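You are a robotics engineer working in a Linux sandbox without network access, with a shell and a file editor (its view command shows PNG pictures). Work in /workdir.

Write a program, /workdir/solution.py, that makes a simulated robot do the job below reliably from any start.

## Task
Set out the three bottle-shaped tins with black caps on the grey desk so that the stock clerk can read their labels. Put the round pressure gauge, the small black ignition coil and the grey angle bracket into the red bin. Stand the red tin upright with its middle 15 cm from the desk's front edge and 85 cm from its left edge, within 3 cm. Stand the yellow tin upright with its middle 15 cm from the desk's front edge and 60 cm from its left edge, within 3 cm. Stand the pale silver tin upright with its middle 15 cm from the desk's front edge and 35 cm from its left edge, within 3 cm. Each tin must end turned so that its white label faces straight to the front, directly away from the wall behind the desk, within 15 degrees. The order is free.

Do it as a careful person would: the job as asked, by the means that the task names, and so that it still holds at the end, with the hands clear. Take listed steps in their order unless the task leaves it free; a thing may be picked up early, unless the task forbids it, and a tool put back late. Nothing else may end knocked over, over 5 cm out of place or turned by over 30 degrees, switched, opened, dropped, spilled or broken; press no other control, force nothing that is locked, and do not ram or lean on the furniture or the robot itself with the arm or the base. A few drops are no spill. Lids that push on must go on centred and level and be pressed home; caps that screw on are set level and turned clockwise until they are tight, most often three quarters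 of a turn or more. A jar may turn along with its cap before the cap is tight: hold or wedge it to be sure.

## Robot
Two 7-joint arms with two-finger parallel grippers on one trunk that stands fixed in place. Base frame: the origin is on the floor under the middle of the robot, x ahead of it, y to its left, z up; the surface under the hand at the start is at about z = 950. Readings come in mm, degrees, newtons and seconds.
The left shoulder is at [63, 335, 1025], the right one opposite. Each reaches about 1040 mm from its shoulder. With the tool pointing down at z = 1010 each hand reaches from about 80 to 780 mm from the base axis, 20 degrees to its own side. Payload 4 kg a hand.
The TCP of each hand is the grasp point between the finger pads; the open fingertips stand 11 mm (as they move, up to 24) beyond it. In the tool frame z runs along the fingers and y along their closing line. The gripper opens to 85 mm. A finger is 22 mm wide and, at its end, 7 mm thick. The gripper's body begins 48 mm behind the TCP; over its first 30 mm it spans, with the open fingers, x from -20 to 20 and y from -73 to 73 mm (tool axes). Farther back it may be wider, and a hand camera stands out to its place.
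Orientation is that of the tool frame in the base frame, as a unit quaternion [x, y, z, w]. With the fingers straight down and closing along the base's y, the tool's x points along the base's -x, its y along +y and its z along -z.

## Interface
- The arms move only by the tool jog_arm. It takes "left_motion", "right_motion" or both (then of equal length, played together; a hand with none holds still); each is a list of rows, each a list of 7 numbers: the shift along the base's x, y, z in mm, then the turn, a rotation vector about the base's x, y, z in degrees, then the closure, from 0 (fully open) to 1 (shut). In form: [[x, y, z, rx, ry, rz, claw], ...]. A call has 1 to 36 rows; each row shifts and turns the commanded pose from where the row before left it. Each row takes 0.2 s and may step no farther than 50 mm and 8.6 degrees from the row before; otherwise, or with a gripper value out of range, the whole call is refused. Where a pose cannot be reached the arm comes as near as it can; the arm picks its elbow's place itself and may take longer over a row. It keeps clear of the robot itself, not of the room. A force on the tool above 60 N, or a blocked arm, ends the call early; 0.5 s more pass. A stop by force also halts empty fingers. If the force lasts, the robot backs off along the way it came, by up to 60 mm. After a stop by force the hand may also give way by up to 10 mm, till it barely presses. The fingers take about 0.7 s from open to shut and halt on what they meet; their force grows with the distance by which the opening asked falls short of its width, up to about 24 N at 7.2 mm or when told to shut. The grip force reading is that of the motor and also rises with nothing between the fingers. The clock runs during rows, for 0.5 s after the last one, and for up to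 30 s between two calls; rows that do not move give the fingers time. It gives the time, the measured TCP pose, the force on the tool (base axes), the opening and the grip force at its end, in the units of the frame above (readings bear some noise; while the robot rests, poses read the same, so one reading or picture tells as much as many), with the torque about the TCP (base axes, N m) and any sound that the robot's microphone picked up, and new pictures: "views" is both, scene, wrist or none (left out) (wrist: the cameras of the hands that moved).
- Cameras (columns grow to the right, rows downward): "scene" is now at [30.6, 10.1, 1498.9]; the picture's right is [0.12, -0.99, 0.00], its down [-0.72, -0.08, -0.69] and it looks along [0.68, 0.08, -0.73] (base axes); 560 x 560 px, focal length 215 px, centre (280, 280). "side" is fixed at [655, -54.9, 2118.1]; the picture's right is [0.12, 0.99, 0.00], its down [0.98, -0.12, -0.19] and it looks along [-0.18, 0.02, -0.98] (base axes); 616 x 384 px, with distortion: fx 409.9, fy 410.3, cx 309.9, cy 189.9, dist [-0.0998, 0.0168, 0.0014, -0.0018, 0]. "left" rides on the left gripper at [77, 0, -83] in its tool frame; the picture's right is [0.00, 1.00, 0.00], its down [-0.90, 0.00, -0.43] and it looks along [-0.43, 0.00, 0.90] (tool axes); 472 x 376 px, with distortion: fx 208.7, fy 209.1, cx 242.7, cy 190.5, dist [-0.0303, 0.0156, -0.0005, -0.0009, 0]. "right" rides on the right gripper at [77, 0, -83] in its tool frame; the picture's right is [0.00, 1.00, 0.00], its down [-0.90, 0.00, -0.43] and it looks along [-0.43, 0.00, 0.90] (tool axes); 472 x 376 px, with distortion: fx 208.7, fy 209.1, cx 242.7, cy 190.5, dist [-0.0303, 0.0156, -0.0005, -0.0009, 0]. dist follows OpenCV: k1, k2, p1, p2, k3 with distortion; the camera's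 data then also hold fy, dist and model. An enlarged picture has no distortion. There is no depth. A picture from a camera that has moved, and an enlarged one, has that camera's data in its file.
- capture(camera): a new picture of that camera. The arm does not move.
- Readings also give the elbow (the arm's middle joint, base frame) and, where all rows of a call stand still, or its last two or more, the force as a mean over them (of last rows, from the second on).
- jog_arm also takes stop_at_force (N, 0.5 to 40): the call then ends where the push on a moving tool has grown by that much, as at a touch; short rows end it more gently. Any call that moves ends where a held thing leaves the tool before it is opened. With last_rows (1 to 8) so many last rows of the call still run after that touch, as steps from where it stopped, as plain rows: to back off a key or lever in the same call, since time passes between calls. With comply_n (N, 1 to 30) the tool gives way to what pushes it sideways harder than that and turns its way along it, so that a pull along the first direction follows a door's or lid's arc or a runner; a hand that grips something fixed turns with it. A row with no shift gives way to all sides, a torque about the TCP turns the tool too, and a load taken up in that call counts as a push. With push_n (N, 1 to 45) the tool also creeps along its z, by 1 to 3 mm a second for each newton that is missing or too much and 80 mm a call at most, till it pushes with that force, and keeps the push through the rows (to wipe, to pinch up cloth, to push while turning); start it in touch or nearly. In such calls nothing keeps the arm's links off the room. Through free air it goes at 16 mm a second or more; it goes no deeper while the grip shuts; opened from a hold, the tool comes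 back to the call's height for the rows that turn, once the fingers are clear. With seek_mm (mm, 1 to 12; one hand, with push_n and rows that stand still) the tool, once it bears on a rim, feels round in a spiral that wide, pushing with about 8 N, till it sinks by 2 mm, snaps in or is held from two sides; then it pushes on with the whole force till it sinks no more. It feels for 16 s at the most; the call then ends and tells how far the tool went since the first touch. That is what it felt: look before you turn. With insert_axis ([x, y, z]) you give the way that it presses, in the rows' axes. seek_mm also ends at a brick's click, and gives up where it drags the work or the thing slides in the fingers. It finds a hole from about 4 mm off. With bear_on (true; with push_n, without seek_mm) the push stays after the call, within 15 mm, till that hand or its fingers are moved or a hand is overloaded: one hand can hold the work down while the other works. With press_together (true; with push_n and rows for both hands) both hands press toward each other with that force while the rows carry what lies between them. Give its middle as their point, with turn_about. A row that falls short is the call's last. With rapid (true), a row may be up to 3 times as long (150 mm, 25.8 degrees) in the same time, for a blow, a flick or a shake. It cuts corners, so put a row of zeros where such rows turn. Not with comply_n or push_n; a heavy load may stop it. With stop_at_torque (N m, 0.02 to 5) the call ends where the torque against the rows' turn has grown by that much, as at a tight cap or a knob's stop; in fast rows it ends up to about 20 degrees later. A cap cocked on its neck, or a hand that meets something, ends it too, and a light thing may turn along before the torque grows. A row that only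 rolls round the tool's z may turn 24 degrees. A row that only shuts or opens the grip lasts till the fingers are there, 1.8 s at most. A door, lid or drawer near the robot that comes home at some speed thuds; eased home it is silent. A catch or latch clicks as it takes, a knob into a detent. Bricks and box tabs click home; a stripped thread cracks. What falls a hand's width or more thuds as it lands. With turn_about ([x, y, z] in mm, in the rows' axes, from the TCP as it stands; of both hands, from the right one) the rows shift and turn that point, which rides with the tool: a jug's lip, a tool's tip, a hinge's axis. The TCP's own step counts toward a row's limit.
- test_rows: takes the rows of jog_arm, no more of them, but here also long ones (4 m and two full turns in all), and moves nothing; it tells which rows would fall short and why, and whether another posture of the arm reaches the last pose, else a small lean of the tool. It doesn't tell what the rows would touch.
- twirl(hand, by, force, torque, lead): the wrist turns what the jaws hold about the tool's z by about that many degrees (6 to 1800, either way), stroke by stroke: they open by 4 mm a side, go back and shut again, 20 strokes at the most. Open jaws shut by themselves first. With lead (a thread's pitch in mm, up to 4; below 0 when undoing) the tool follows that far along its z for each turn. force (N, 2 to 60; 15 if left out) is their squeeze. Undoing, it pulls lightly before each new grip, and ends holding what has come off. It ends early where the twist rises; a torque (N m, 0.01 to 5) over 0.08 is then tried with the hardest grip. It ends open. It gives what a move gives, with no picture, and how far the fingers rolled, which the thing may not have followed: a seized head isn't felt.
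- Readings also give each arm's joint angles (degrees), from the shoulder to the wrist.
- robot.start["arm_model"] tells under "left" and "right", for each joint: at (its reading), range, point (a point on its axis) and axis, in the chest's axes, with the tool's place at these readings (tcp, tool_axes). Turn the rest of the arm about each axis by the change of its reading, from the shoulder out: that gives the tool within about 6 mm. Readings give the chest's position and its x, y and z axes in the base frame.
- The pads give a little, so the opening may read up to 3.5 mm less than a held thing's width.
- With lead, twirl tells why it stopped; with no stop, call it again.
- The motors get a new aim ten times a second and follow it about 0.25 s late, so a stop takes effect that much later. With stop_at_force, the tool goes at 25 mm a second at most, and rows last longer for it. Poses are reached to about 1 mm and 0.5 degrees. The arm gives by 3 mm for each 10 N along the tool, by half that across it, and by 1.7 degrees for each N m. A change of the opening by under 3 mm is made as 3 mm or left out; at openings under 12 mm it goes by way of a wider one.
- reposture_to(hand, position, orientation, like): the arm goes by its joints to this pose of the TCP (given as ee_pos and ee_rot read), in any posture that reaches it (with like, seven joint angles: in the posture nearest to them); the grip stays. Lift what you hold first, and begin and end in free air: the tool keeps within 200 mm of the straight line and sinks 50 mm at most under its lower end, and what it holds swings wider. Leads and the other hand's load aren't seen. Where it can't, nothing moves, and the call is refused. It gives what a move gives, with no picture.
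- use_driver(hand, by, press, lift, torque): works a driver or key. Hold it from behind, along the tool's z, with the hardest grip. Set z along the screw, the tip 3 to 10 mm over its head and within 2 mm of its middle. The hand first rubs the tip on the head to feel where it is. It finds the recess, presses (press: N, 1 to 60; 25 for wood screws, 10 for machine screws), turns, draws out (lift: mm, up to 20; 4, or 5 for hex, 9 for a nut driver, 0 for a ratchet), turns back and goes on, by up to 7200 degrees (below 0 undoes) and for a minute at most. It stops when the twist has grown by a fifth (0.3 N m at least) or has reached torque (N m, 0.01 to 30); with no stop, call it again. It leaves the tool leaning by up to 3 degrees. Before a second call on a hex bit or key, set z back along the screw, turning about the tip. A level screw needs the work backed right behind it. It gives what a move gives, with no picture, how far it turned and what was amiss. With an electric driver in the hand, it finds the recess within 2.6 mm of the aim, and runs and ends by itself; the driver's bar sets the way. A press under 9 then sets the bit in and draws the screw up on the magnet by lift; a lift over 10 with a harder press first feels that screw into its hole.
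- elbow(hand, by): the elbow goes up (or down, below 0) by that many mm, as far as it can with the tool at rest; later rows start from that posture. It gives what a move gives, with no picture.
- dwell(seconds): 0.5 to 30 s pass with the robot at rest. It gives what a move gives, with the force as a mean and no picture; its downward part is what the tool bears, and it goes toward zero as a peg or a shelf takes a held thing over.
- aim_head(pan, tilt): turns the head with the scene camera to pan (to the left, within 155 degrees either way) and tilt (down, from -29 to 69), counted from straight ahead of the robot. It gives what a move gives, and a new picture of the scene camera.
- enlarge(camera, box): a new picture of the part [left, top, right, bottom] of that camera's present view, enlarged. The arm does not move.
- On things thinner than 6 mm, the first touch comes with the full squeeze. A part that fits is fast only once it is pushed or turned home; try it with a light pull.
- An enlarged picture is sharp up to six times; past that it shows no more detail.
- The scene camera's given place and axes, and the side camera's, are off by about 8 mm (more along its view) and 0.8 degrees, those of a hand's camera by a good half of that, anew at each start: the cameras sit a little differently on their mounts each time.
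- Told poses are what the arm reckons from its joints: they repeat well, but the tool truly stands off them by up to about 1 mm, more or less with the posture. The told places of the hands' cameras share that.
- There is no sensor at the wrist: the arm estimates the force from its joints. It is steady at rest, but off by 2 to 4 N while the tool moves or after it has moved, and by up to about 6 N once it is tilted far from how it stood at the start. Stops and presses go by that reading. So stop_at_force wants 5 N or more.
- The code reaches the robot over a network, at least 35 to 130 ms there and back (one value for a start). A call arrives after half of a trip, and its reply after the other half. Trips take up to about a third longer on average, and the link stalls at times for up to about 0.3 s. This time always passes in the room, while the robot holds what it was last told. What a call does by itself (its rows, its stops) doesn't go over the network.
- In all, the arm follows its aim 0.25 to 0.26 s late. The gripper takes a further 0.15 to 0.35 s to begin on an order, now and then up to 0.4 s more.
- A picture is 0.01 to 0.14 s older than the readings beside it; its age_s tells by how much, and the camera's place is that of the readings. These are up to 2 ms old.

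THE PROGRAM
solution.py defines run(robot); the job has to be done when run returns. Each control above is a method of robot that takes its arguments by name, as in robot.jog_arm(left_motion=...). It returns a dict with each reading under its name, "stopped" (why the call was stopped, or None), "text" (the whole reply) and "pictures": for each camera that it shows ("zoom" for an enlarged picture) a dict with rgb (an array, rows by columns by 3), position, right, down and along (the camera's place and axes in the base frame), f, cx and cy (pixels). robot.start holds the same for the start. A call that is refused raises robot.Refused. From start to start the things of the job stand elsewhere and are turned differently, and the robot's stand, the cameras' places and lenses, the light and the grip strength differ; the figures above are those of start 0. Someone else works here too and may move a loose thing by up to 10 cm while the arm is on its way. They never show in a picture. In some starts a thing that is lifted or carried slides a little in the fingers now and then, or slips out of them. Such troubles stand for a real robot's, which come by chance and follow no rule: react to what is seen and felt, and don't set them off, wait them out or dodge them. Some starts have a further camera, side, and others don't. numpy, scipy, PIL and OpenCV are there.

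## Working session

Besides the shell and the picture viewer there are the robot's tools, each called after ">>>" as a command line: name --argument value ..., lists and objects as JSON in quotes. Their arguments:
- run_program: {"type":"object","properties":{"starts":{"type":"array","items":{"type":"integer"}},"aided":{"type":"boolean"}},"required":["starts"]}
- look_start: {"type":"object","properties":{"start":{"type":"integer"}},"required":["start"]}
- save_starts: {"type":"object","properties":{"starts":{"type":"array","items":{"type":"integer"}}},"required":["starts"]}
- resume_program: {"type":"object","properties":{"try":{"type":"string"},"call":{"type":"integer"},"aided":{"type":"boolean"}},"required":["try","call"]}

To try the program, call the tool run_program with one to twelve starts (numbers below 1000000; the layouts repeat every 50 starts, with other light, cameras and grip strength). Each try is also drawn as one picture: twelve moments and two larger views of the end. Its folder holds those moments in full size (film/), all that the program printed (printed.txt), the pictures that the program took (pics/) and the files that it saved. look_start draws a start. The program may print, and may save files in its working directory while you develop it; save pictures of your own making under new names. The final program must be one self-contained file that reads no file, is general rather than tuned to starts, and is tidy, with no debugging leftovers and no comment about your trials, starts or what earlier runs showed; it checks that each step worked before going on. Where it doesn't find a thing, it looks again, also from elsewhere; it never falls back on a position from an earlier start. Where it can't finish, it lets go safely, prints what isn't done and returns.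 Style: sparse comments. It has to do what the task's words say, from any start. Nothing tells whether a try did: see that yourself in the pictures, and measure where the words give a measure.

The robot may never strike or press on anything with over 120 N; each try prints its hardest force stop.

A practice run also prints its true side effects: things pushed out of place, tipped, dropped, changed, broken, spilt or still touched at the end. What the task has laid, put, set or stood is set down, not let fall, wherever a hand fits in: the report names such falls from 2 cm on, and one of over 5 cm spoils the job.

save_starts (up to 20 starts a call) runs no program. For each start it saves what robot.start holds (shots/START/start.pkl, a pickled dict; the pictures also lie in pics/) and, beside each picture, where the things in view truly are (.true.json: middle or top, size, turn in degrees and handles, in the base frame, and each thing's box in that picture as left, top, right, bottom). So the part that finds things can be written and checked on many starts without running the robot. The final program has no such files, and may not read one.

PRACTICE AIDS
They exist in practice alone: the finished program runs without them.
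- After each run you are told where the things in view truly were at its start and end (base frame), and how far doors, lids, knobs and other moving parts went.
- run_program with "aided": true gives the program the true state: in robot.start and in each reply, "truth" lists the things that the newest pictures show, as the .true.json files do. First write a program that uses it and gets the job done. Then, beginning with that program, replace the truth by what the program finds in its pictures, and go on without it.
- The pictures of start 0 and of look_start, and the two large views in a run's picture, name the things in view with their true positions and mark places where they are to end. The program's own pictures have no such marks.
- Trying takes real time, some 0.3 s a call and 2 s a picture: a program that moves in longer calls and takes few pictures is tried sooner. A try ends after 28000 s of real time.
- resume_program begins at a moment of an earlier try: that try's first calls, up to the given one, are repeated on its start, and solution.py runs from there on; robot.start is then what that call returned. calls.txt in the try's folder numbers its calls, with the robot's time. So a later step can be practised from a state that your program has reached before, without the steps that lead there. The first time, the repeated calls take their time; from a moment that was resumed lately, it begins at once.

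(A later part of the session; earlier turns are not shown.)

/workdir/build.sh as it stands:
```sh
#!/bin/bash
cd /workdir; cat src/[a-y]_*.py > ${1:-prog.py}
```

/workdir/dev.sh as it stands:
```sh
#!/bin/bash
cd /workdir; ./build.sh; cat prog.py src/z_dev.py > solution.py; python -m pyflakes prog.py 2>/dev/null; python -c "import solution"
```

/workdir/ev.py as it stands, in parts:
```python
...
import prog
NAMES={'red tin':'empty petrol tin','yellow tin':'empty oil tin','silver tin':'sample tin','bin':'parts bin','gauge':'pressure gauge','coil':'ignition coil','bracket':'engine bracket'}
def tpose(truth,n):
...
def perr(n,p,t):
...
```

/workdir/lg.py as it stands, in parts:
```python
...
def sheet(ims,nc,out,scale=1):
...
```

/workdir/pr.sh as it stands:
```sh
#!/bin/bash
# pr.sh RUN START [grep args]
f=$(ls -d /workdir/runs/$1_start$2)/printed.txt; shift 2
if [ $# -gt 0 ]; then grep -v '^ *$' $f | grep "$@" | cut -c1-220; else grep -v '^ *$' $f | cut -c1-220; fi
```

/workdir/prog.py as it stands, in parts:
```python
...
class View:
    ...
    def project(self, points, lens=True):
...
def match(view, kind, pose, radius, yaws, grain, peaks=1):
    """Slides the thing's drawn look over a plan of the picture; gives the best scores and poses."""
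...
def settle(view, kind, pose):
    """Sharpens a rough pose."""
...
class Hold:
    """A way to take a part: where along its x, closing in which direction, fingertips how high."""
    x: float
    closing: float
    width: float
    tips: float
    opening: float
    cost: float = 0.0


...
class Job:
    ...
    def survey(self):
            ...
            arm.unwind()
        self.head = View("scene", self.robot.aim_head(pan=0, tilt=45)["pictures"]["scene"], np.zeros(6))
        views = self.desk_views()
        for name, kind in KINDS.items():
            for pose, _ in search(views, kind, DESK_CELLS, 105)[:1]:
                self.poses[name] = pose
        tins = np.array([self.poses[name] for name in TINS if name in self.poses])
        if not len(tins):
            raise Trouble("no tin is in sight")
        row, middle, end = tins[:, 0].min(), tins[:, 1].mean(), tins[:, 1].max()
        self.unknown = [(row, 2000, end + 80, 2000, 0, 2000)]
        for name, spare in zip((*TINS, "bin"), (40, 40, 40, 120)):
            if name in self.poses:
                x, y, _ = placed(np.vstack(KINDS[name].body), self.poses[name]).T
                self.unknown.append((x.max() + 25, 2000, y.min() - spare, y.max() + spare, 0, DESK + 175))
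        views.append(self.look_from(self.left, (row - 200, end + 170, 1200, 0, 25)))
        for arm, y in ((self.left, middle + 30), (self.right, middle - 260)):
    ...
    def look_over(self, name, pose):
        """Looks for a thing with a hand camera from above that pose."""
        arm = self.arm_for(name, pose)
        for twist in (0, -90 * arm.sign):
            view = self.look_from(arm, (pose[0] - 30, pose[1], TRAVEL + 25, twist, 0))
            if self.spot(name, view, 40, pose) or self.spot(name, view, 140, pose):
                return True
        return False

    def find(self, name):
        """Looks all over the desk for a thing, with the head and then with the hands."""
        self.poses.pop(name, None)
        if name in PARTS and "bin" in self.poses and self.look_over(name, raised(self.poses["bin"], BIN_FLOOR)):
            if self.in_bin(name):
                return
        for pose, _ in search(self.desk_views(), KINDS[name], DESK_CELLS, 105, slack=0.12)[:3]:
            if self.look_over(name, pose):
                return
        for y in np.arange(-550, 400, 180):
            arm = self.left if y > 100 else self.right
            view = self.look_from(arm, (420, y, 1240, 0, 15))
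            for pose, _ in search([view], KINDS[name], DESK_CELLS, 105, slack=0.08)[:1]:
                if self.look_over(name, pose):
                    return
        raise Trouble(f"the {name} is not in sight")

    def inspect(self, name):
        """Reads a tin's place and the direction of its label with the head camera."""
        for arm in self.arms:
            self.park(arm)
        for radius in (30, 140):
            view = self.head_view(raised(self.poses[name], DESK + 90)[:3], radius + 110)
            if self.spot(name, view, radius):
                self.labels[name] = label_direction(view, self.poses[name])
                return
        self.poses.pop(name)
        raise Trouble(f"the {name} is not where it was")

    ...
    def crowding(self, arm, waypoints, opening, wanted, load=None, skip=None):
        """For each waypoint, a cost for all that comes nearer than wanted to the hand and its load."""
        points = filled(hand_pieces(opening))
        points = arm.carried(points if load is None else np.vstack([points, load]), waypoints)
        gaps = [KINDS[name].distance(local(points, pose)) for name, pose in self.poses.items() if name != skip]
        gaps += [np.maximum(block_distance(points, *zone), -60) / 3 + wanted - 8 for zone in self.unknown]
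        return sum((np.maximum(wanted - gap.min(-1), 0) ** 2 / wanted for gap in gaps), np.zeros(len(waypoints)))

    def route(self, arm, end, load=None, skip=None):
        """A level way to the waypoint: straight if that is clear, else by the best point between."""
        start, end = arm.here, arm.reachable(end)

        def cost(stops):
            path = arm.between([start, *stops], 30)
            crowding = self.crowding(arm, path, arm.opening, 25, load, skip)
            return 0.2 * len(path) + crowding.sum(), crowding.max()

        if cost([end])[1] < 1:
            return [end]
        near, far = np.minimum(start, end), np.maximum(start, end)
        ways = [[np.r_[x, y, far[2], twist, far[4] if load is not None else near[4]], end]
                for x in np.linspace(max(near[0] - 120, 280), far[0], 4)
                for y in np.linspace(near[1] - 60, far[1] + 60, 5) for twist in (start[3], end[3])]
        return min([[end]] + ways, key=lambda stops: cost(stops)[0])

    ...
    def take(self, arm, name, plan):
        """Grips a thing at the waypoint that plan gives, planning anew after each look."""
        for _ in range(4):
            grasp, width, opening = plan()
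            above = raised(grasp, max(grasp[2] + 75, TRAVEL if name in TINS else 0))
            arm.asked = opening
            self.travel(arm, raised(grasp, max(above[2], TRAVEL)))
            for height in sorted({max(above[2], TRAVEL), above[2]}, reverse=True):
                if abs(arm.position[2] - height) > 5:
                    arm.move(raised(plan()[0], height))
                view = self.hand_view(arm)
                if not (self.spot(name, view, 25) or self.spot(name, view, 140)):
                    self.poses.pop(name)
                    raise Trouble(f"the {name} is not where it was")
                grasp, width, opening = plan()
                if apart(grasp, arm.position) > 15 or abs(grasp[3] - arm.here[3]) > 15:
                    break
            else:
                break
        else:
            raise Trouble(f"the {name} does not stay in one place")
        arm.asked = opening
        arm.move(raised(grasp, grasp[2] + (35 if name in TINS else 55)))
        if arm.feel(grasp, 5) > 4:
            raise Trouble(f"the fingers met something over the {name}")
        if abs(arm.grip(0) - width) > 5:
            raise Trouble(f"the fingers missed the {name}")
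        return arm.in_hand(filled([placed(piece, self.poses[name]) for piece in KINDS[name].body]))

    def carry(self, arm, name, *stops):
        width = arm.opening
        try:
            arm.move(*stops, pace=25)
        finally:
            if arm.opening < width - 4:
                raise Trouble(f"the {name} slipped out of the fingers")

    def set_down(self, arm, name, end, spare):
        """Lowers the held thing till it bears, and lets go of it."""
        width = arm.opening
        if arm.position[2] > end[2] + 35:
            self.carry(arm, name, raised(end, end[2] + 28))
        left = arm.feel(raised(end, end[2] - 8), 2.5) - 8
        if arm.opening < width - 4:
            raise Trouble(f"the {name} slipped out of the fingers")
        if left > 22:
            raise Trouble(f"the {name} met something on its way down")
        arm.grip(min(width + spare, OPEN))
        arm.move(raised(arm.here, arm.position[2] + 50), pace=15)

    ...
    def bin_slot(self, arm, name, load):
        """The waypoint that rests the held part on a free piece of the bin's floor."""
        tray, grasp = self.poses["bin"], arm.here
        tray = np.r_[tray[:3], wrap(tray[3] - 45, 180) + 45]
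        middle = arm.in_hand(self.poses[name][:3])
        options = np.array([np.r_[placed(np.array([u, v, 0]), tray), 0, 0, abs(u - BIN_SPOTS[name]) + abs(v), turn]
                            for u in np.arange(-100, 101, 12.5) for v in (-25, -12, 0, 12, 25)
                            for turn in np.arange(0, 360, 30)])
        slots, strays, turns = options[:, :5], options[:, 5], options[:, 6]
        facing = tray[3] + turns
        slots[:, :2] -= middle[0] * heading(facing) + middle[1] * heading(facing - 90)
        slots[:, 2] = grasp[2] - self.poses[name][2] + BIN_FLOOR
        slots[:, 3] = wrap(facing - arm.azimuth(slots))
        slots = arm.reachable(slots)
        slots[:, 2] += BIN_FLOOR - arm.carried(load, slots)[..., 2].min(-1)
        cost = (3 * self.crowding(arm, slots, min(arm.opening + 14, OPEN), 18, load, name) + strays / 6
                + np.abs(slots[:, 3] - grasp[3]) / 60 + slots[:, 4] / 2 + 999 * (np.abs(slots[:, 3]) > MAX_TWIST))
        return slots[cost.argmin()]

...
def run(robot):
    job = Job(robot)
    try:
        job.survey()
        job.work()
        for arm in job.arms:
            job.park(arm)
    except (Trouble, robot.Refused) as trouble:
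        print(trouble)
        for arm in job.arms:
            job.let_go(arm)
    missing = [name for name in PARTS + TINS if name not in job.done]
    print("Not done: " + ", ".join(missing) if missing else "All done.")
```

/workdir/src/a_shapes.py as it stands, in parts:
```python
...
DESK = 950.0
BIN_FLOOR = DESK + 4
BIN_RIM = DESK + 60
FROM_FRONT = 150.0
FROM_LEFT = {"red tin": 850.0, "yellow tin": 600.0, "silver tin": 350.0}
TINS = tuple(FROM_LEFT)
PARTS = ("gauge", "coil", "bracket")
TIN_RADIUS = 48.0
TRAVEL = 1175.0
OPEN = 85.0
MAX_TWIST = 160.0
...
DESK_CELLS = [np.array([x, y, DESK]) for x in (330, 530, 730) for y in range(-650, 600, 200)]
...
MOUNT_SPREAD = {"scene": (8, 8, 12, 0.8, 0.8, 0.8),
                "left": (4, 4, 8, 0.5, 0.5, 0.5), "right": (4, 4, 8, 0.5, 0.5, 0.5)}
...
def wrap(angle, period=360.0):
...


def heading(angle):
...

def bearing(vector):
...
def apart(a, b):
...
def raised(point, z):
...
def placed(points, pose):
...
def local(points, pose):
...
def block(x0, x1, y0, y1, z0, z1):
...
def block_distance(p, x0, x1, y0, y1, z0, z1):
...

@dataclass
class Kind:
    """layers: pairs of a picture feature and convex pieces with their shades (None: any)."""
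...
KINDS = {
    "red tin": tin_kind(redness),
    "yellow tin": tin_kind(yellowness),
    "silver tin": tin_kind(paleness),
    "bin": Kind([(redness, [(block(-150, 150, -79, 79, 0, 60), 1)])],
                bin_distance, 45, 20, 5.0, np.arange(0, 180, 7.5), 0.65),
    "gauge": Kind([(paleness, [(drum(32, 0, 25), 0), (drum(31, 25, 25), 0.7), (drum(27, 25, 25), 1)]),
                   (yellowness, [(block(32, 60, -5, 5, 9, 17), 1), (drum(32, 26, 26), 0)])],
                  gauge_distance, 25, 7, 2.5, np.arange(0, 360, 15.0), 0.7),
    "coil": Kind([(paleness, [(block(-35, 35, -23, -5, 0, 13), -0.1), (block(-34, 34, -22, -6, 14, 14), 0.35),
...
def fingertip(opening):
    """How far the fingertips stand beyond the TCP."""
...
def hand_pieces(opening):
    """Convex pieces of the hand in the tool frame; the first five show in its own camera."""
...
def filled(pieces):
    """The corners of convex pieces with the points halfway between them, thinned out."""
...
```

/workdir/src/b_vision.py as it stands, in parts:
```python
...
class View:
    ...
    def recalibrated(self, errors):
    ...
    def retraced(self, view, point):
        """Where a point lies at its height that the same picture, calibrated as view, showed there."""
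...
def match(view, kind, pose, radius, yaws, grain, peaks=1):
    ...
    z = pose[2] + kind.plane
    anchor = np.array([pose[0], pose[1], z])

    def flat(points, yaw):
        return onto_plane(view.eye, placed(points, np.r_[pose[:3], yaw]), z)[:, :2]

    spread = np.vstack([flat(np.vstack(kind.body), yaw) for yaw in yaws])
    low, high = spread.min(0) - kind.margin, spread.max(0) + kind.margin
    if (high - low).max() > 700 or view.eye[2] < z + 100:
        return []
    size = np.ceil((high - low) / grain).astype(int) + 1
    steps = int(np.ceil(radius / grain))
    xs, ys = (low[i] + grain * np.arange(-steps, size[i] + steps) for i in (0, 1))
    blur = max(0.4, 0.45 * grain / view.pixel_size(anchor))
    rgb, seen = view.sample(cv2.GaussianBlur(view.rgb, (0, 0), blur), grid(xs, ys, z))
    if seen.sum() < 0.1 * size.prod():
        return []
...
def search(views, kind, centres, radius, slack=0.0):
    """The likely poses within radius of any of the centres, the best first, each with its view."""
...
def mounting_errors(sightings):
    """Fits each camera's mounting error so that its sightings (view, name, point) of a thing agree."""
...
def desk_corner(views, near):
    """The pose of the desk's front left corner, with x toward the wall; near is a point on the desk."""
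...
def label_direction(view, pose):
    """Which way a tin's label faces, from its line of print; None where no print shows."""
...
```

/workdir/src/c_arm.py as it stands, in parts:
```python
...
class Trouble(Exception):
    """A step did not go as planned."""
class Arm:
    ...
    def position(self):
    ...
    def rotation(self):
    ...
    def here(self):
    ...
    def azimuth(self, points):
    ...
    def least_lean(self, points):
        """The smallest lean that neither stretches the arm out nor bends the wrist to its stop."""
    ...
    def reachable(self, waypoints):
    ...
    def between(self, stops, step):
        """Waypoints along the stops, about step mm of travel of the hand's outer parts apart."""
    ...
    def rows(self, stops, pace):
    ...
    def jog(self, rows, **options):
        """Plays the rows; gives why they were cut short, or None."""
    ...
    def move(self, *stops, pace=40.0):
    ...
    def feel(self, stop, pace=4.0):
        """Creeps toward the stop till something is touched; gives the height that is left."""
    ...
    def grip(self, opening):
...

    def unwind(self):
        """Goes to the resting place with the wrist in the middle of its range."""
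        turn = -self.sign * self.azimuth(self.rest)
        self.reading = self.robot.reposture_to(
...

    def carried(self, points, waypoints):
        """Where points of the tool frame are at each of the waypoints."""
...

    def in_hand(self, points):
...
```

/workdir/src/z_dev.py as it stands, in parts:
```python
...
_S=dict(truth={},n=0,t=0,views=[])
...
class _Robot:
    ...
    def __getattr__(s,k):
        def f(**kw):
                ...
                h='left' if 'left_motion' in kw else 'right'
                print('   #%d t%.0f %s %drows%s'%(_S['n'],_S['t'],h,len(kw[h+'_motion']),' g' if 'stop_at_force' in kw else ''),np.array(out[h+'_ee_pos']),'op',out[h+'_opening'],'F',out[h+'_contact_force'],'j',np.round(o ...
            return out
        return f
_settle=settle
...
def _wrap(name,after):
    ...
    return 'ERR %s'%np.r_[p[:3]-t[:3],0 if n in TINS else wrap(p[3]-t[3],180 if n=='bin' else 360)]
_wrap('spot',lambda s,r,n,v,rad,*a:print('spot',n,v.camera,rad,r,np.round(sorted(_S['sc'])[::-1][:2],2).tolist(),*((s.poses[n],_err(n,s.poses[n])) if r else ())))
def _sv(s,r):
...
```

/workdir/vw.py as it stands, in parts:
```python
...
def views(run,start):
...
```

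```bash
cd /workdir && ./pr.sh 009 8 -B6 -A8 'met some' | cut -c1-170; echo; ./pr.sh 009 11 -B7 -A8 'missed' | cut -c1-170; ./pr.sh 009 9 -B4 -m1 'gauge is not' | cut -c1-170; python - <<'E'
from vw import *
ims=[]
V=views('009',11); ims+=[lab(V[n][0].rgb.astype(np.uint8),'11:%d'%n) for n in (28,30)]
V=views('009',9); ims+=[lab(V[n][0].rgb.astype(np.uint8),'9:%d'%n) for n in (30,)]
sheet(ims,3,'v/vw.png')
E
```

```text
spot coil right 25 True [0.69, 0.53] [ 322.6 -520.5  950.    26.4] ERR [-0.4 -2.5  0.   1.4]
   #47 t140 right 4rows [ 322.9 -520.3 1049.8] op 72.0 F [-0.6, 0.5, 0.0] j [-39   3  -4 102   0  74  62]   
spot coil right 25 True [0.67, 0.52] [ 322.  -520.5  950.    26.9] ERR [-1.  -2.5  0.   1.9]
   #49 t141 right 2rows [ 321.6 -520.1 1029.8] op 72.0 F [0.4, -0.4, 1.6] j [-40   4  -3 106   0  70  63]   
   #50 t144 right 9rows g [ 322.3 -521.2  997.6] op 72.0 F [0.1, 0.1, 0.1] j [-39   6  -3 110   0  64  62] stopped in row 7 (right hand): TOUCH; the commanded pose now li
   #51 t145 right 4rows g [ 321.9 -520.7  997.5] op 72.0 F [-0.9, -1.0, 0.8] j [-39   5  -3 110   1  64  62] stopped in row 2 (right hand): TOUCH; the commanded pose now 
the fingers met something over the coil
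   #52 t147 right 9rows [ 322.5 -520.7 1174.2] op 72.0 F [-0.2, 0.2, -1.7] j [-38   2  -2  81   0  97  63]   
   #53 t149 right 4rows [ 321.4 -520.5 1174. ] op 84.8 F [0.4, -0.4, -1.2] j [-38   2  -2  81   0  97  64]   
   #54 t151 right 9rows [ 609.1 -377.6 1200.3] op 84.8 F [-1.8, -0.5, -0.3] j [ -6  36  -5  27   3 113  -1]   
spot bin right 40 True [0.81, 0.81] [ 638.5 -376.3  950.    90. ] ERR [0.5 3.7 0.  0. ]
   #56 t154 right 9rows [ 321.7 -520.3 1174.9] op 72.0 F [0.6, -0.2, -0.3] j [-38   2  -1  81   0  97  64]   
spot coil right 25 False []
spot coil right 140 True [0.72, 0.5] [ 328.  -571.5  950.    27. ] ERR [-1.  -3.5  0.  -2. ]
   #58 t157 right 3rows [ 327.8 -572.1 1174.3] op 72.0 F [1.6, 2.7, 0.9] j [-41   7   2  76   0  97  69]   

   #153 t328 right 16rows [ 293.  -424.1 1174.8] op 72.4 F [-0.3, 0.8, 0.1] j [-65  -9 -33  90  -5  98 -74]   
spot coil right 25 True [0.77, 0.43] [ 294.4 -420.7  950.   257.4] ERR [0.4 1.3 0.  3.4]
   #155 t330 right 4rows [ 294.9 -421.6 1049.4] op 72.4 F [0.5, -0.7, -0.8] j [-62  -8 -35 112  -4  75 -74]   
spot coil right 25 True [0.75, 0.4] [ 294.4 -420.1  950.   256.1] ERR [0.4 1.9 0.  2.1]
   #157 t332 right 2rows [ 294.1 -419.3 1030.2] op 72.4 F [-0.2, -1.1, -0.3] j [-62  -7 -35 115  -4  71 -76]   
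   #158 t335 right 9rows g [ 294.8 -420.   974.6] op 72.4 F [0.2, 0.1, 0.3] j [-60  -2 -37 122  -1  59 -80]   
   #159 t337 right 4rows [ 294.8 -420.1  974.7] op 0.0 F [0.3, 0.0, 0.3] j [-60  -2 -37 122  -1  59 -80]   
the fingers missed the coil
   #160 t339 right 4rows [ 294.8 -420.1  974.7] op 16.0 F [0.2, 0.0, 0.4] j [-60  -2 -37 122  -1  59 -80]   
   #161 t341 right 10rows [ 294.1 -420.6 1174.7] op 16.0 F [-0.4, 0.8, -0.4] j [-63  -9 -32  90  -5  98 -74]   
   #162 t344 right 4rows [ 294.  -420.6 1174.5] op 84.7 F [-0.4, 0.9, -0.3] j [-63  -9 -32  90  -5  98 -74]   
   #163 t347 right 16rows [ 597.2 -373.7 1200.4] op 84.7 F [-0.8, -0.3, -0.6] j [-17  39 -49  28  34 116 -12]   
spot bin right 40 True [0.85, 0.85] [ 626.4 -373.4  950.    90. ] ERR [2.4 6.6 0.  0. ]
   #165 t352 right 16rows [ 294.2 -420.5 1175. ] op 72.1 F [1.3, -0.4, -0.7] j [-67 -10 -36  89  -5  98 -73]   
spot coil right 25 False [0.41]
spot coil right 140 True [0.79, 0.54] [ 326.9 -478.6  950.   255.2] ERR [0.9 0.4 0.  1.2]
spot gauge right 25 True [0.75, 0.36] [ 408.6 -185.   950.   162.4] ERR [-2.5 -1.5  0.  -3.6]
   #29 t106 right 5rows [ 409.1 -185.  1046.3] op 85.1 F [0.0, -0.1, 2.3] j [  8  11 -18  94   3  75 -64]   
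spot gauge right 25 False []
spot gauge right 140 False [0.38]
the gauge is not where it was
```

View /workdir/v/vw.png

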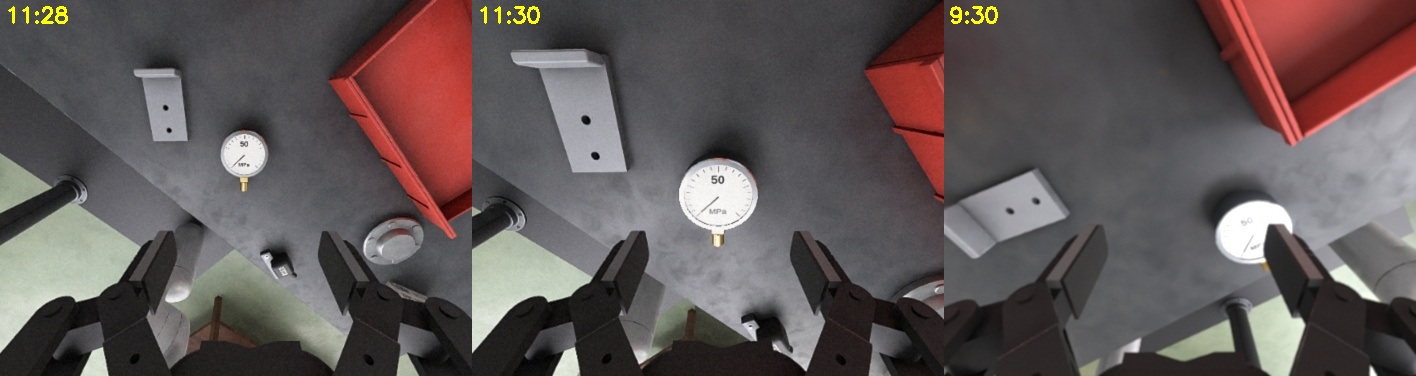

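```bash
cd /workdir
python - <<'E'
s=open('src/a_shapes.py').read()
s=s.replace('''@dataclass
class Kind:''','''def brassiness(rgb):
    return np.clip(1.5 * np.log((rgb[..., 1] + 15) / (rgb[..., 2] + 15)), -0.5, 0.5)


@dataclass
class Kind:''')
s=s.replace("(yellowness, [(block(32, 60","(brassiness, [(block(32, 60")
open('src/a_shapes.py','w').write(s)
E
./build.sh; cat > t11.py <<'E'
# scores of one kind on all logged hand views of a run where the hand is over it
from vw import *
import sys
run,name=sys.argv[1:3]; k=KINDS[name]; T=[];F=[]
for f in sorted(glob.glob(f'runs/{run}_start*/views.pkl')):
    s=f.split('start')[1].split('/')[0]; V=views(run,s); last=None
    for n,(v,tr) in V.items():
        if NAMES[name] not in tr or n>110: continue
        t=tpose(tr,name); a=t[:3]+(0,0,k.plane); uv=v.project(a); h,w=v.rgb.shape[:2]
        if not(w*0.25<uv[0]<w*0.75 and h*0.15<uv[1]<h*0.65): continue
        if last is not None and np.linalg.norm(v.eye-last)<5: continue
        last=v.eye
        R=match(v,k,t,130,k.yaws,k.grain,4); R=[settle(v,k,p) for sc,p in R if sc>0.25]
        r0=match(v,k,t,15,k.yaws,k.grain)
        if not r0: continue
        sc,p=settle(v,k,r0[0][1]); T.append((round(sc,2),s,n,round(perr(name,p,t)[2])))
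        F+=[(round(sc,2),s,n) for sc,p in R if apart(p,t)>45]
print(len(T),'true',sorted(T)[:8],'median',sorted(T)[len(T)//2][0],'yaw',sorted(abs(t[3]) for t in T)[-5:]); print('false',sorted(F)[-6:])
E
export OMP_NUM_THREADS=1; python t11.py 009 gauge & python t11.py 009 coil; wait
```

```text
86 true [(0.05, '9', 47, -49), (0.05, '9', 61, -41), (0.05, '9', 89, -41), (0.06, '9', 35, -161), (0.07, '9', 26, -168), (0.11, '9', 37, -165), (0.11, '9', 51, -170), (0.11, '9', 65, -175)] median 0.73 yaw [165, 168, 170, 175, 176]
false [(0.54, '4', 99), (0.54, '5', 92), (0.56, '2', 48), (0.58, '6', 93), (0.59, '1', 82), (0.59, '9', 65)]
143 true [(0.14, '3', 21, -8), (0.42, '9', 30, -151), (0.45, '9', 26, -156), (0.51, '8', 26, -106), (0.66, '11', 81, 4), (0.67, '11', 47, 4), (0.67, '11', 64, 4), (0.67, '11', 98, 4)] median 0.87 yaw [8, 9, 106, 151, 156]
false [(0.54, '6', 79), (0.56, '1', 78), (0.56, '4', 95), (0.57, '10', 23), (0.59, '12', 19), (0.59, '4', 21)]
```

```bash
cd /workdir && python - <<'E'
s=open('src/a_shapes.py').read()
s=s.replace('15.0), 0.7)','15.0), 0.65)')
open('src/a_shapes.py','w').write(s)
s=open('src/b_vision.py').read()
s=s.replace('view.eye[2] < z + 100','view.eye[2] < z + 60')
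open('src/b_vision.py','w').write(s)
s=open('src/c_arm.py').read()
a=s.index('    def unwind'); b=s.index('    def carried')
s=s[:a]+'''    def repose(self, waypoint):
        """Goes to the waypoint by the joints, with the elbow upright over the line from the shoulder."""
        like = [-self.sign * self.azimuth(waypoint), 10, 0, 70, 0, 100, -self.sign * waypoint[3]]
        self.reading = self.robot.reposture_to(hand=self.side, position=waypoint[:3].tolist(), like=list(map(float, like)),
                                               orientation=self.orientation(waypoint).as_quat().tolist())

    @property
    def askew(self):
        return abs(self.reading[self.side + "_joint angles"][2]) > 30

'''+s[b:]
open('src/c_arm.py','w').write(s)
E
cat > src/d_job.py <<'E'


# ---------------------------------------------------------------- the job

@dataclass
class Hold:
    """A way to take a part: where along its x, closing in which direction, fingertips how high."""
    x: float
    closing: float
    width: float
    tips: float
    opening: float
    cost: float = 0.0


HOLDS = {
    "gauge": [Hold(0, 90 + skew, 64, 3, OPEN, abs(skew) / 15) for skew in (0, -20, 20, -40, 40)],
    "coil": [Hold(0, 90, 46, 3, 72), Hold(0, 90, 46, 3, 60, 3)],
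    "bracket": [Hold(41.5, 0, 7, 11, 36), Hold(41.5, 0, 7, 11, 22, 3), Hold(22, 90, 50, 2, 70, 25)],
}
BIN_SPOTS = {"gauge": 0.0, "coil": 90.0, "bracket": -90.0}
CAP_WIDTH, CAP_MIDDLE = 45.0, DESK + 166
TIN_LIFT, PART_LIFT = 30.0, 38.0


class Job:
    def __init__(self, robot):
        self.robot = robot
        self.left, self.right = self.arms = Arm(robot, "left"), Arm(robot, "right")
        self.errors = {camera: np.zeros(6) for camera in MOUNT_SPREAD}
        self.poses, self.labels, self.unknown = {}, {}, []
        self.lost, self.done = set(KINDS), set()
        self.head = self.corner = None

    # looking

    def hand_view(self, arm):
        picture = self.robot.capture(camera=arm.side)["pictures"][arm.side]
        cover = [arm.rotation.apply(piece) + arm.position for piece in hand_pieces(arm.opening)[:5]]
        return View(arm.side, picture, self.errors[arm.side], cover)

    def head_view(self, point, radius):
        for arm in self.arms:
            self.park(arm)
        head = self.head.recalibrated(self.errors)
        half = max(47, radius * head.picture["f"] / ((point - head.eye) @ head.axes[:, 2]))
        centre = np.clip(head.project(point), half, np.array(head.rgb.shape[1::-1]) - half)
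        box = [int(v) for v in (*(centre - half), *(centre + half))]
        return View("scene", self.robot.enlarge(camera="scene", box=box)["pictures"]["zoom"], self.errors["scene"])

    def desk_views(self):
        return [self.head_view(np.array([500, y, DESK + 50]), 310) for y in (300, -50, -400)]

    def look_from(self, arm, waypoint):
        self.travel(arm, np.array(waypoint, float))
        return self.hand_view(arm)

    def survey(self):
        for arm in self.arms:
            up, back = np.zeros((2, 6))
            up[2], back[0] = HOVER - arm.position[2], min(300 - arm.position[0], 0)
            arm.jog([up / 4] * 4 + [back / 8] * 8)
        for arm in self.arms:
            arm.repose(arm.rest)
        self.head = View("scene", self.robot.aim_head(pan=0, tilt=45)["pictures"]["scene"], np.zeros(6))
        views = self.desk_views()
        for name, kind in KINDS.items():
            for pose, _ in search(views, kind, DESK_CELLS, 105)[:1]:
                self.note(name, pose)
        tins = np.array([self.poses[name] for name in TINS if name in self.poses])
        if not len(tins):
            raise Trouble("no tin is in sight")
        row, middle, end = tins[:, 0].min(), tins[:, 1].mean(), tins[:, 1].max()
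        self.unknown = [(row, 2000, end + 80, 2000, 0, 2000)]
        for name, spare in zip((*TINS, "bin"), (40, 40, 40, 120)):
            if name in self.poses:
                x, y, _ = placed(np.vstack(KINDS[name].body), self.poses[name]).T
                self.unknown.append((x.max() + 25, 2000, y.min() - spare, y.max() + spare, 0, DESK + 175))
        views.append(self.look_from(self.left, (row - 200, end + 170, HOVER, 0, 25)))
        for arm, y in ((self.left, middle + 30), (self.right, middle - 260)):
            views += [self.look_from(arm, (row - 110, y, HOVER + 20, twist, 0)) for twist in (-115, 0, 115)]
        views = self.calibrate(views)
        self.corner = desk_corner(views + [self.head.recalibrated(self.errors)], np.array([row, middle]))
        if self.corner is None:
            views += [self.look_from(self.left, (row - 220, end + 250, 1260, twist, 15)) for twist in (-60, 30)]
            self.corner = desk_corner(views, np.array([row, middle]))

    def calibrate(self, views):
        for radius in (40, 12):
            sightings = []
            for view, (name, pose) in product(views, self.poses.items()):
                kind = KINDS[name]
                for score, rough in match(view, kind, pose, radius, pose[3:], kind.grain):
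                    score, fine = settle(view, kind, rough) if score > 0.3 else (0, None)
                    if score > kind.least:
                        sightings.append((view, name, fine[:3] + (0, 0, kind.plane)))
            self.errors = mounting_errors([s for s in sightings if s[1] != "bin"])
            views = [view.recalibrated(self.errors) for view in views]
            for name in {name for _, name, _ in sightings}:
                self.poses[name][:2] = np.median(
                    [view.recalibrated(self.errors).retraced(view, point)[:2]
                     for view, seen, point in sightings if seen == name], 0)
        return views

    def note(self, name, pose):
        self.poses[name] = pose
        self.lost.discard(name)

    def spot(self, name, view, near=None):
        """Looks for a thing where it is expected, then around there; notes its pose if it shows."""
        for radius, slack in ((20, 0.06 if near is None else 0), (140, 0)):
            for pose, _ in search([view], KINDS[name], [self.poses[name] if near is None else near], radius, slack)[:1]:
                self.note(name, pose)
                return True
        return False

    def arm_for(self, name, *places):
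        if name not in TINS:
            return self.right
        return min(self.arms, key=lambda arm: max(apart(place, arm.shoulder) for place in places))

    def look_over(self, name, pose):
        """Looks for a thing with a hand camera from above that pose."""
        arm = self.arm_for(name, pose)
        return any(self.spot(name, self.look_from(arm, (pose[0] - 30, pose[1], HOVER, twist, 0)), pose)
                   for twist in (0, -90 * arm.sign))

    def find(self, name):
        """Looks for a lost thing where it last was, in the bin, and then all over the desk."""
        if name in self.poses and self.look_over(name, raised(self.poses[name], DESK)):
            return
        if name in PARTS and self.look_over(name, raised(self.poses["bin"], BIN_FLOOR)):
            return
        for pose, _ in search(self.desk_views(), KINDS[name], DESK_CELLS, 105, slack=0.1)[:3]:
            if self.look_over(name, pose):
                return
        for y in np.arange(-550, 400, 180):
            view = self.look_from(self.left if y > 100 else self.right, (400, y, 1240, 0, 15))
            for pose, _ in search([view], KINDS[name], DESK_CELLS, 105, slack=0.05)[:1]:
                if self.look_over(name, pose):
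                    return
        raise Trouble(f"the {name} is not in sight")

    def know(self, name):
        if name in self.lost:
            self.find(name)

    # moving

    def crowding(self, arm, waypoints, opening, wanted, load=None, skip=None):
        """For each waypoint, a cost for all that comes nearer than wanted to the hand and its load."""
        points = filled(hand_pieces(opening))
        points = arm.carried(points if load is None else np.vstack([points, load]), waypoints)
        gaps = [KINDS[name].distance(local(points, pose)) for name, pose in self.poses.items() if name != skip]
        gaps += [np.maximum(block_distance(points, *zone), -60) / 3 + wanted - 8 for zone in self.unknown]
        return sum((np.maximum(wanted - gap.min(-1), 0) ** 2 / wanted for gap in gaps), np.zeros(len(waypoints)))

    def route(self, arm, start, end, wanted=25, load=None, skip=None):
        """A level way to the waypoint: straight if that is clear, else by the best point between."""
        def cost(stops):
            path = arm.between([start, *stops], 30)
            crowding = self.crowding(arm, path, arm.opening, wanted, load, skip)
            return 0.5 * len(path) + crowding.sum(), crowding.max()

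        end = arm.reachable(end)
        if cost([end])[1] < 1:
            return [end]
        near, far = np.minimum(start, end), np.maximum(start, end)
        ways = [[np.r_[x, y, far[2], twist, near[4]], end]
                for x in np.linspace(max(near[0] - 120, 300), far[0], 4)
                for y in np.linspace(near[1] - 60, far[1] + 60, 5) for twist in (start[3], end[3])]
        return min([[end]] + ways, key=lambda stops: cost(stops)[0])

    def travel(self, arm, end):
        """Moves the empty hand above all things, the other hand out of its way."""
        for other in self.arms:
            if other is not arm and end is not arm.rest:
                self.park(other)
        if arm.position[2] < HOVER - 5:
            arm.move(raised(arm.here, HOVER))
        arm.move(*self.route(arm, arm.here, end))
        if arm.askew:
            arm.repose(arm.reachable(end))

    def park(self, arm):
        if np.abs(arm.here - arm.rest).max() > 10:
            self.travel(arm, arm.rest)

    def follow(self, arm, name, grasp, sure=True):
        """Looks at the thing under the hand and gives the grasp as it fits its present pose."""
        before = self.poses[name]
        if not self.spot(name, self.hand_view(arm)) and sure:
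            self.lost.add(name)
            raise Trouble(f"the {name} is not where it was")
        after = self.poses[name]
        turn = wrap(after[3] - before[3])
        if apart(before, after) > 14 or abs(turn) > 14:
            raise Trouble(f"the {name} lies elsewhere now")
        return np.r_[placed(local(grasp[:3], before), after), grasp[3] + turn, grasp[4]]

    def take(self, arm, name, grasp, width, opening):
        """Grips a thing, with looks at it on the way down; gives its outline in the tool frame."""
        arm.asked = opening
        self.travel(arm, raised(grasp, HOVER))
        grasp = self.follow(arm, name, grasp)
        if name in PARTS:
            arm.move(raised(grasp, grasp[2] + 75))
            grasp = self.follow(arm, name, grasp)
        arm.move(raised(grasp, grasp[2] + 45))
        if arm.feel(grasp, 5) > 4:
            raise Trouble(f"the fingers met something over the {name}")
        load = arm.in_hand(filled([placed(piece, self.poses[name]) for piece in KINDS[name].body]))
        self.follow(arm, name, grasp, sure=False)
        if abs(arm.grip(0) - width) > 5:
            raise Trouble(f"the fingers missed the {name}")
        return load

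    def check_grip(self, arm, name):
        if arm.reading["stopped"] and arm.grip(0) < 3 or arm.opening < 3:
            self.poses[name] = np.r_[arm.position[:2], DESK, self.poses[name][3]]
            self.lost.add(name)
            raise Trouble(f"the {name} slipped out of the fingers")

    def carry(self, arm, name, stops):
        try:
            arm.move(*stops, pace=25)
        finally:
            self.check_grip(arm, name)

    def deliver(self, arm, name, stops, end):
        """Carries the held thing along the stops and sets it down; takes it back if the place is taken."""
        origin = arm.here
        self.carry(arm, name, stops)
        if arm.position[2] > end[2] + 35:
            arm.feel(raised(end, end[2] + 22), 5)
        height = arm.feel(raised(end, end[2] - 8), 2.5) - 8
        self.check_grip(arm, name)
        if height > 24:
            self.carry(arm, name, stops[::-1] + [raised(origin, origin[2] + 20)])
            raise Trouble(f"the {name} met something on its way down")
        self.let_go(arm, borne=True)

    def let_go(self, arm, borne=False):
        """Opens the fingers once what they hold is borne, and brings the hand clear."""
        if arm.asked == 0:
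            if arm.opening > 3 and not borne:
                arm.feel(raised(arm.here, DESK + 22), 2.5)
            arm.grip(OPEN if arm.position[2] > DESK + 140 else min(arm.opening + 14, OPEN))
        if arm.position[2] < HOVER - 5:
            arm.jog(arm.rows([raised(arm.here, arm.position[2] + 40)], 12) if arm.position[2] < HOVER - 40 else [])
            arm.jog(arm.rows([raised(arm.here, HOVER)], 40) + [np.zeros(6)])
        if arm.asked < OPEN:
            arm.grip(OPEN)
        if arm.askew:
            arm.repose(arm.reachable(raised(arm.here, HOVER)))

    # parts

    def in_bin(self, name):
        x, y, _ = np.abs(local(self.poses[name][:3], self.poses["bin"]))
        return name not in self.lost and x < 135 and y < 65

    def check_bin(self):
        """Finds the bin anew and the parts that should lie in it."""
        inside = [name for name in PARTS if name in self.poses and "bin" in self.poses and self.in_bin(name)]
        self.lost.add("bin")
        self.find("bin")
        view = self.hand_view(self.right)
        for name in inside:
            if not self.spot(name, view):
                self.lost.add(name)
            if not self.in_bin(name):
                self.done.discard(name)

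    def part_grasp(self, arm, name):
        pose, options = self.poses[name], []
        for hold, side in product(HOLDS[name], (-90, 90)):
            point = placed(np.array([hold.x, 0, hold.tips + fingertip(hold.width)]), pose)
            twist = wrap(pose[3] + hold.closing + side - arm.azimuth(point))
            grasp = arm.reachable(np.r_[point, twist, 0])
            cost = (hold.cost + 3 * self.crowding(arm, grasp[None], hold.opening, 18, skip=name)[0]
                    + abs(twist) / 40 + 999 * (abs(twist) > MAX_TWIST))
            options.append((cost, grasp, hold.width, hold.opening))
        return min(options, key=lambda option: option[0])[1:]

    def bin_slot(self, arm, name, load):
        """The waypoint that rests the held part on a free piece of the bin's floor."""
        tray = np.r_[self.poses["bin"][:3], wrap(self.poses["bin"][3] - 45, 180) + 45]
        middle = arm.in_hand(self.poses[name][:3])
        u, v, facing = np.array(list(product(np.arange(-105, 106, 15), range(-24, 25, 12), range(0, 360, 30)))).T
        facing = facing + tray[3]
        slots = np.pad(placed(np.c_[u, v, np.full(len(u), 25)], tray), ((0, 0), (0, 2)))
        slots[:, :2] -= middle[0] * heading(facing) + middle[1] * heading(facing - 90)
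        slots[:, 3] = wrap(facing - arm.azimuth(slots))
        slots = arm.reachable(slots)
        slots[:, 2] += BIN_FLOOR - arm.carried(load, slots)[..., 2].min(-1)
        cost = (3 * self.crowding(arm, slots, min(arm.opening + 14, OPEN), 18, load, name)
                + (np.abs(u - BIN_SPOTS[name]) + np.abs(v)) / 6 + np.abs(slots[:, 3] - arm.here[3]) / 60
                + slots[:, 4] / 2 + 999 * (np.abs(slots[:, 3]) > MAX_TWIST))
        return slots[cost.argmin()]

    def way_to_bin(self, arm, name, load, slot):
        """Stops that keep the part low over the desk for as long as that is clear."""
        start = raised(arm.here, slot[2] + BIN_RIM + 16 - BIN_FLOOR)
        high = np.vstack([start, arm.between([start, *self.route(arm, start, raised(slot, start[2]), 14, load, name)], 25)])
        low = high.copy()
        low[:, 2] = arm.position[2] + PART_LIFT
        extra = np.subtract(*(self.crowding(arm, path, arm.opening, 25, load, name) for path in (low, high)))
        rise = np.argmax(np.r_[extra[1:] > 0.5, True])
        return [*low[:rise + 1], *high[rise:]]

    def stow(self, name):
        arm = self.right
        self.know("bin")
        self.know(name)
        if not self.in_bin(name):
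            load = self.take(arm, name, *self.part_grasp(arm, name))
            slot, middle = self.bin_slot(arm, name, load), arm.in_hand(self.poses[name][:3])
            self.deliver(arm, name, self.way_to_bin(arm, name, load, slot), slot)
            self.note(name, np.r_[arm.carried(middle[None], slot)[0, :2], BIN_FLOOR, 0])
            self.check_bin()
        return self.in_bin(name)

    # tins

    def goal(self, name):
        return placed(np.array([FROM_FRONT, -FROM_LEFT[name], 0]), self.corner)

    def blocked(self, name):
        return any(KINDS[other].distance(local(self.goal(name) + (0, 0, 5), pose)) < TIN_RADIUS + 4
                   for other, pose in self.poses.items() if other != name)

    def turn_needed(self, name):
        label = self.labels[name]
        if label is None:
            label = bearing(self.poses[name][:2] - self.head.eye[:2])
        return wrap(self.corner[3] + 180 - label)

    def inspect(self, name):
        """Reads a tin's place and the direction of its label; tells whether both are right."""
        for radius in (120, 240):
            before = self.poses[name]
            view = self.head_view(raised(before[:3], DESK + 90), radius)
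            if self.spot(name, view) and apart(before, self.poses[name]) < radius - 80:
                self.labels[name] = label_direction(view, self.poses[name])
                return (self.labels[name] is not None and abs(self.turn_needed(name)) < 6
                        and apart(self.poses[name], self.goal(name)) < 12)
        self.lost.add(name)
        raise Trouble(f"the {name} is not where it was")

    def tin_moves(self, arm, name):
        """Waypoints that take a tin by its cap and stand it on its goal, turned if the hand is upright."""
        caps = np.array([raised(place[:3], CAP_MIDDLE) for place in (self.poses[name], self.goal(name))])
        lean = arm.least_lean(caps + (0, 0, 12 + TIN_LIFT)).max()
        along = np.c_[np.sin(np.radians(lean)) * heading(arm.azimuth(caps)), np.full(2, -np.cos(np.radians(lean)))]
        ends = caps - along * (fingertip(CAP_WIDTH) - 10)
        if lean > 0:
            return np.c_[ends, (0, 0), (lean, lean)]
        turn = self.turn_needed(name) + arm.azimuth(ends[0]) - arm.azimuth(ends[1])
        options = np.array([np.c_[ends, (twist, wrap(twist + turn)), (0, 0)]
                            for twist in np.arange(-MAX_TWIST, MAX_TWIST + 1, 10)])
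        twists = options[..., 3]
        cost = (self.crowding(arm, options.reshape(-1, 5), OPEN, 25, skip=name).reshape(-1, 2).sum(1)
                + (twists ** 2).sum(1) / 4000 + 999 * (np.abs(twists[:, 1]) > MAX_TWIST))
        return options[cost.argmin()]

    def stand(self, name):
        self.know(name)
        if self.inspect(name):
            return True
        if self.blocked(name):
            raise Trouble(f"the place for the {name} is taken")
        arm = self.arm_for(name, self.poses[name], self.goal(name))
        grasp, end = self.tin_moves(arm, name)
        load = self.take(arm, name, grasp, CAP_WIDTH, OPEN)
        start = raised(arm.here, end[2] + TIN_LIFT)
        self.deliver(arm, name, [start, *self.route(arm, start, raised(end, start[2]), 25, load, name)], end)
        self.note(name, np.r_[self.goal(name), 0])
        return False

    # all of it

    def work(self):
        tries = dict.fromkeys(PARTS + (TINS if self.corner is not None else ()), 0)
        while waiting := [name for name, count in tries.items() if name not in self.done and count < 9]:
            name = min(waiting, key=lambda n: (n in TINS, n in TINS and self.blocked(n)))
            tries[name] += 1
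            try:
                if self.stand(name) if name in TINS else self.stow(name):
                    self.done.add(name)
            except (Trouble, self.robot.Refused) as trouble:
                print(trouble)
                for arm in self.arms:
                    self.let_go(arm)


def run(robot):
    job = Job(robot)
    try:
        job.survey()
        job.work()
        for arm in job.arms:
            job.park(arm)
    except (Trouble, robot.Refused) as trouble:
        print(trouble)
        for arm in job.arms:
            job.let_go(arm)
    missing = [name for name in PARTS + TINS if name not in job.done]
    print("Not done: " + ", ".join(missing) if missing else "All done.")
E
python - <<'E'
s=open('/workdir/src/a_shapes.py').read()
s=s.replace('TRAVEL = 1175.0','HOVER = 1200.0')
open('/workdir/src/a_shapes.py','w').write(s)
s=open('/workdir/src/z_dev.py').read()
s=s.replace("_wrap('spot',lambda s,r,n,v,rad,*a:print('spot',n,v.camera,rad,r,","_wrap('spot',lambda s,r,n,v,*a:print('spot#%d'%_S['n'],n,v.camera,r,")
s=s.replace("            return out\n","            if k=='reposture_to': print('   #%d repose'%_S['n'],kw['hand'],np.array(out[kw['hand']+'_ee_pos']),np.round(out[kw['hand']+'_joint angles']).astype(int),out['stopped'] or '')\n            return out\n")
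s=s.replace(".replace('the force on the tool changed by as much as was asked','TOUCH')",".replace('the force on the tool changed by as much as was asked','TOUCH').split(';')[0].replace('stopped in ','')")
s=s.replace("'F',out[h+'_contact_force'],","")
open('/workdir/src/z_dev.py','w').write(s)
E
./dev.sh
cat > sum.sh <<'E'
#!/bin/bash
for d in $(ls -d /workdir/runs/$1_start* | sort -V); do echo "== ${d##*start}: $(grep -E '^(the|no |All|Not|Trace|calls|.*Error)' $d/printed.txt | uniq -c | sed 's/^ *1 //; s/^ *//' | cut -c1-110 | tr '\n' '|')"; done
E
chmod +x sum.sh
```

```text
(no output)
```

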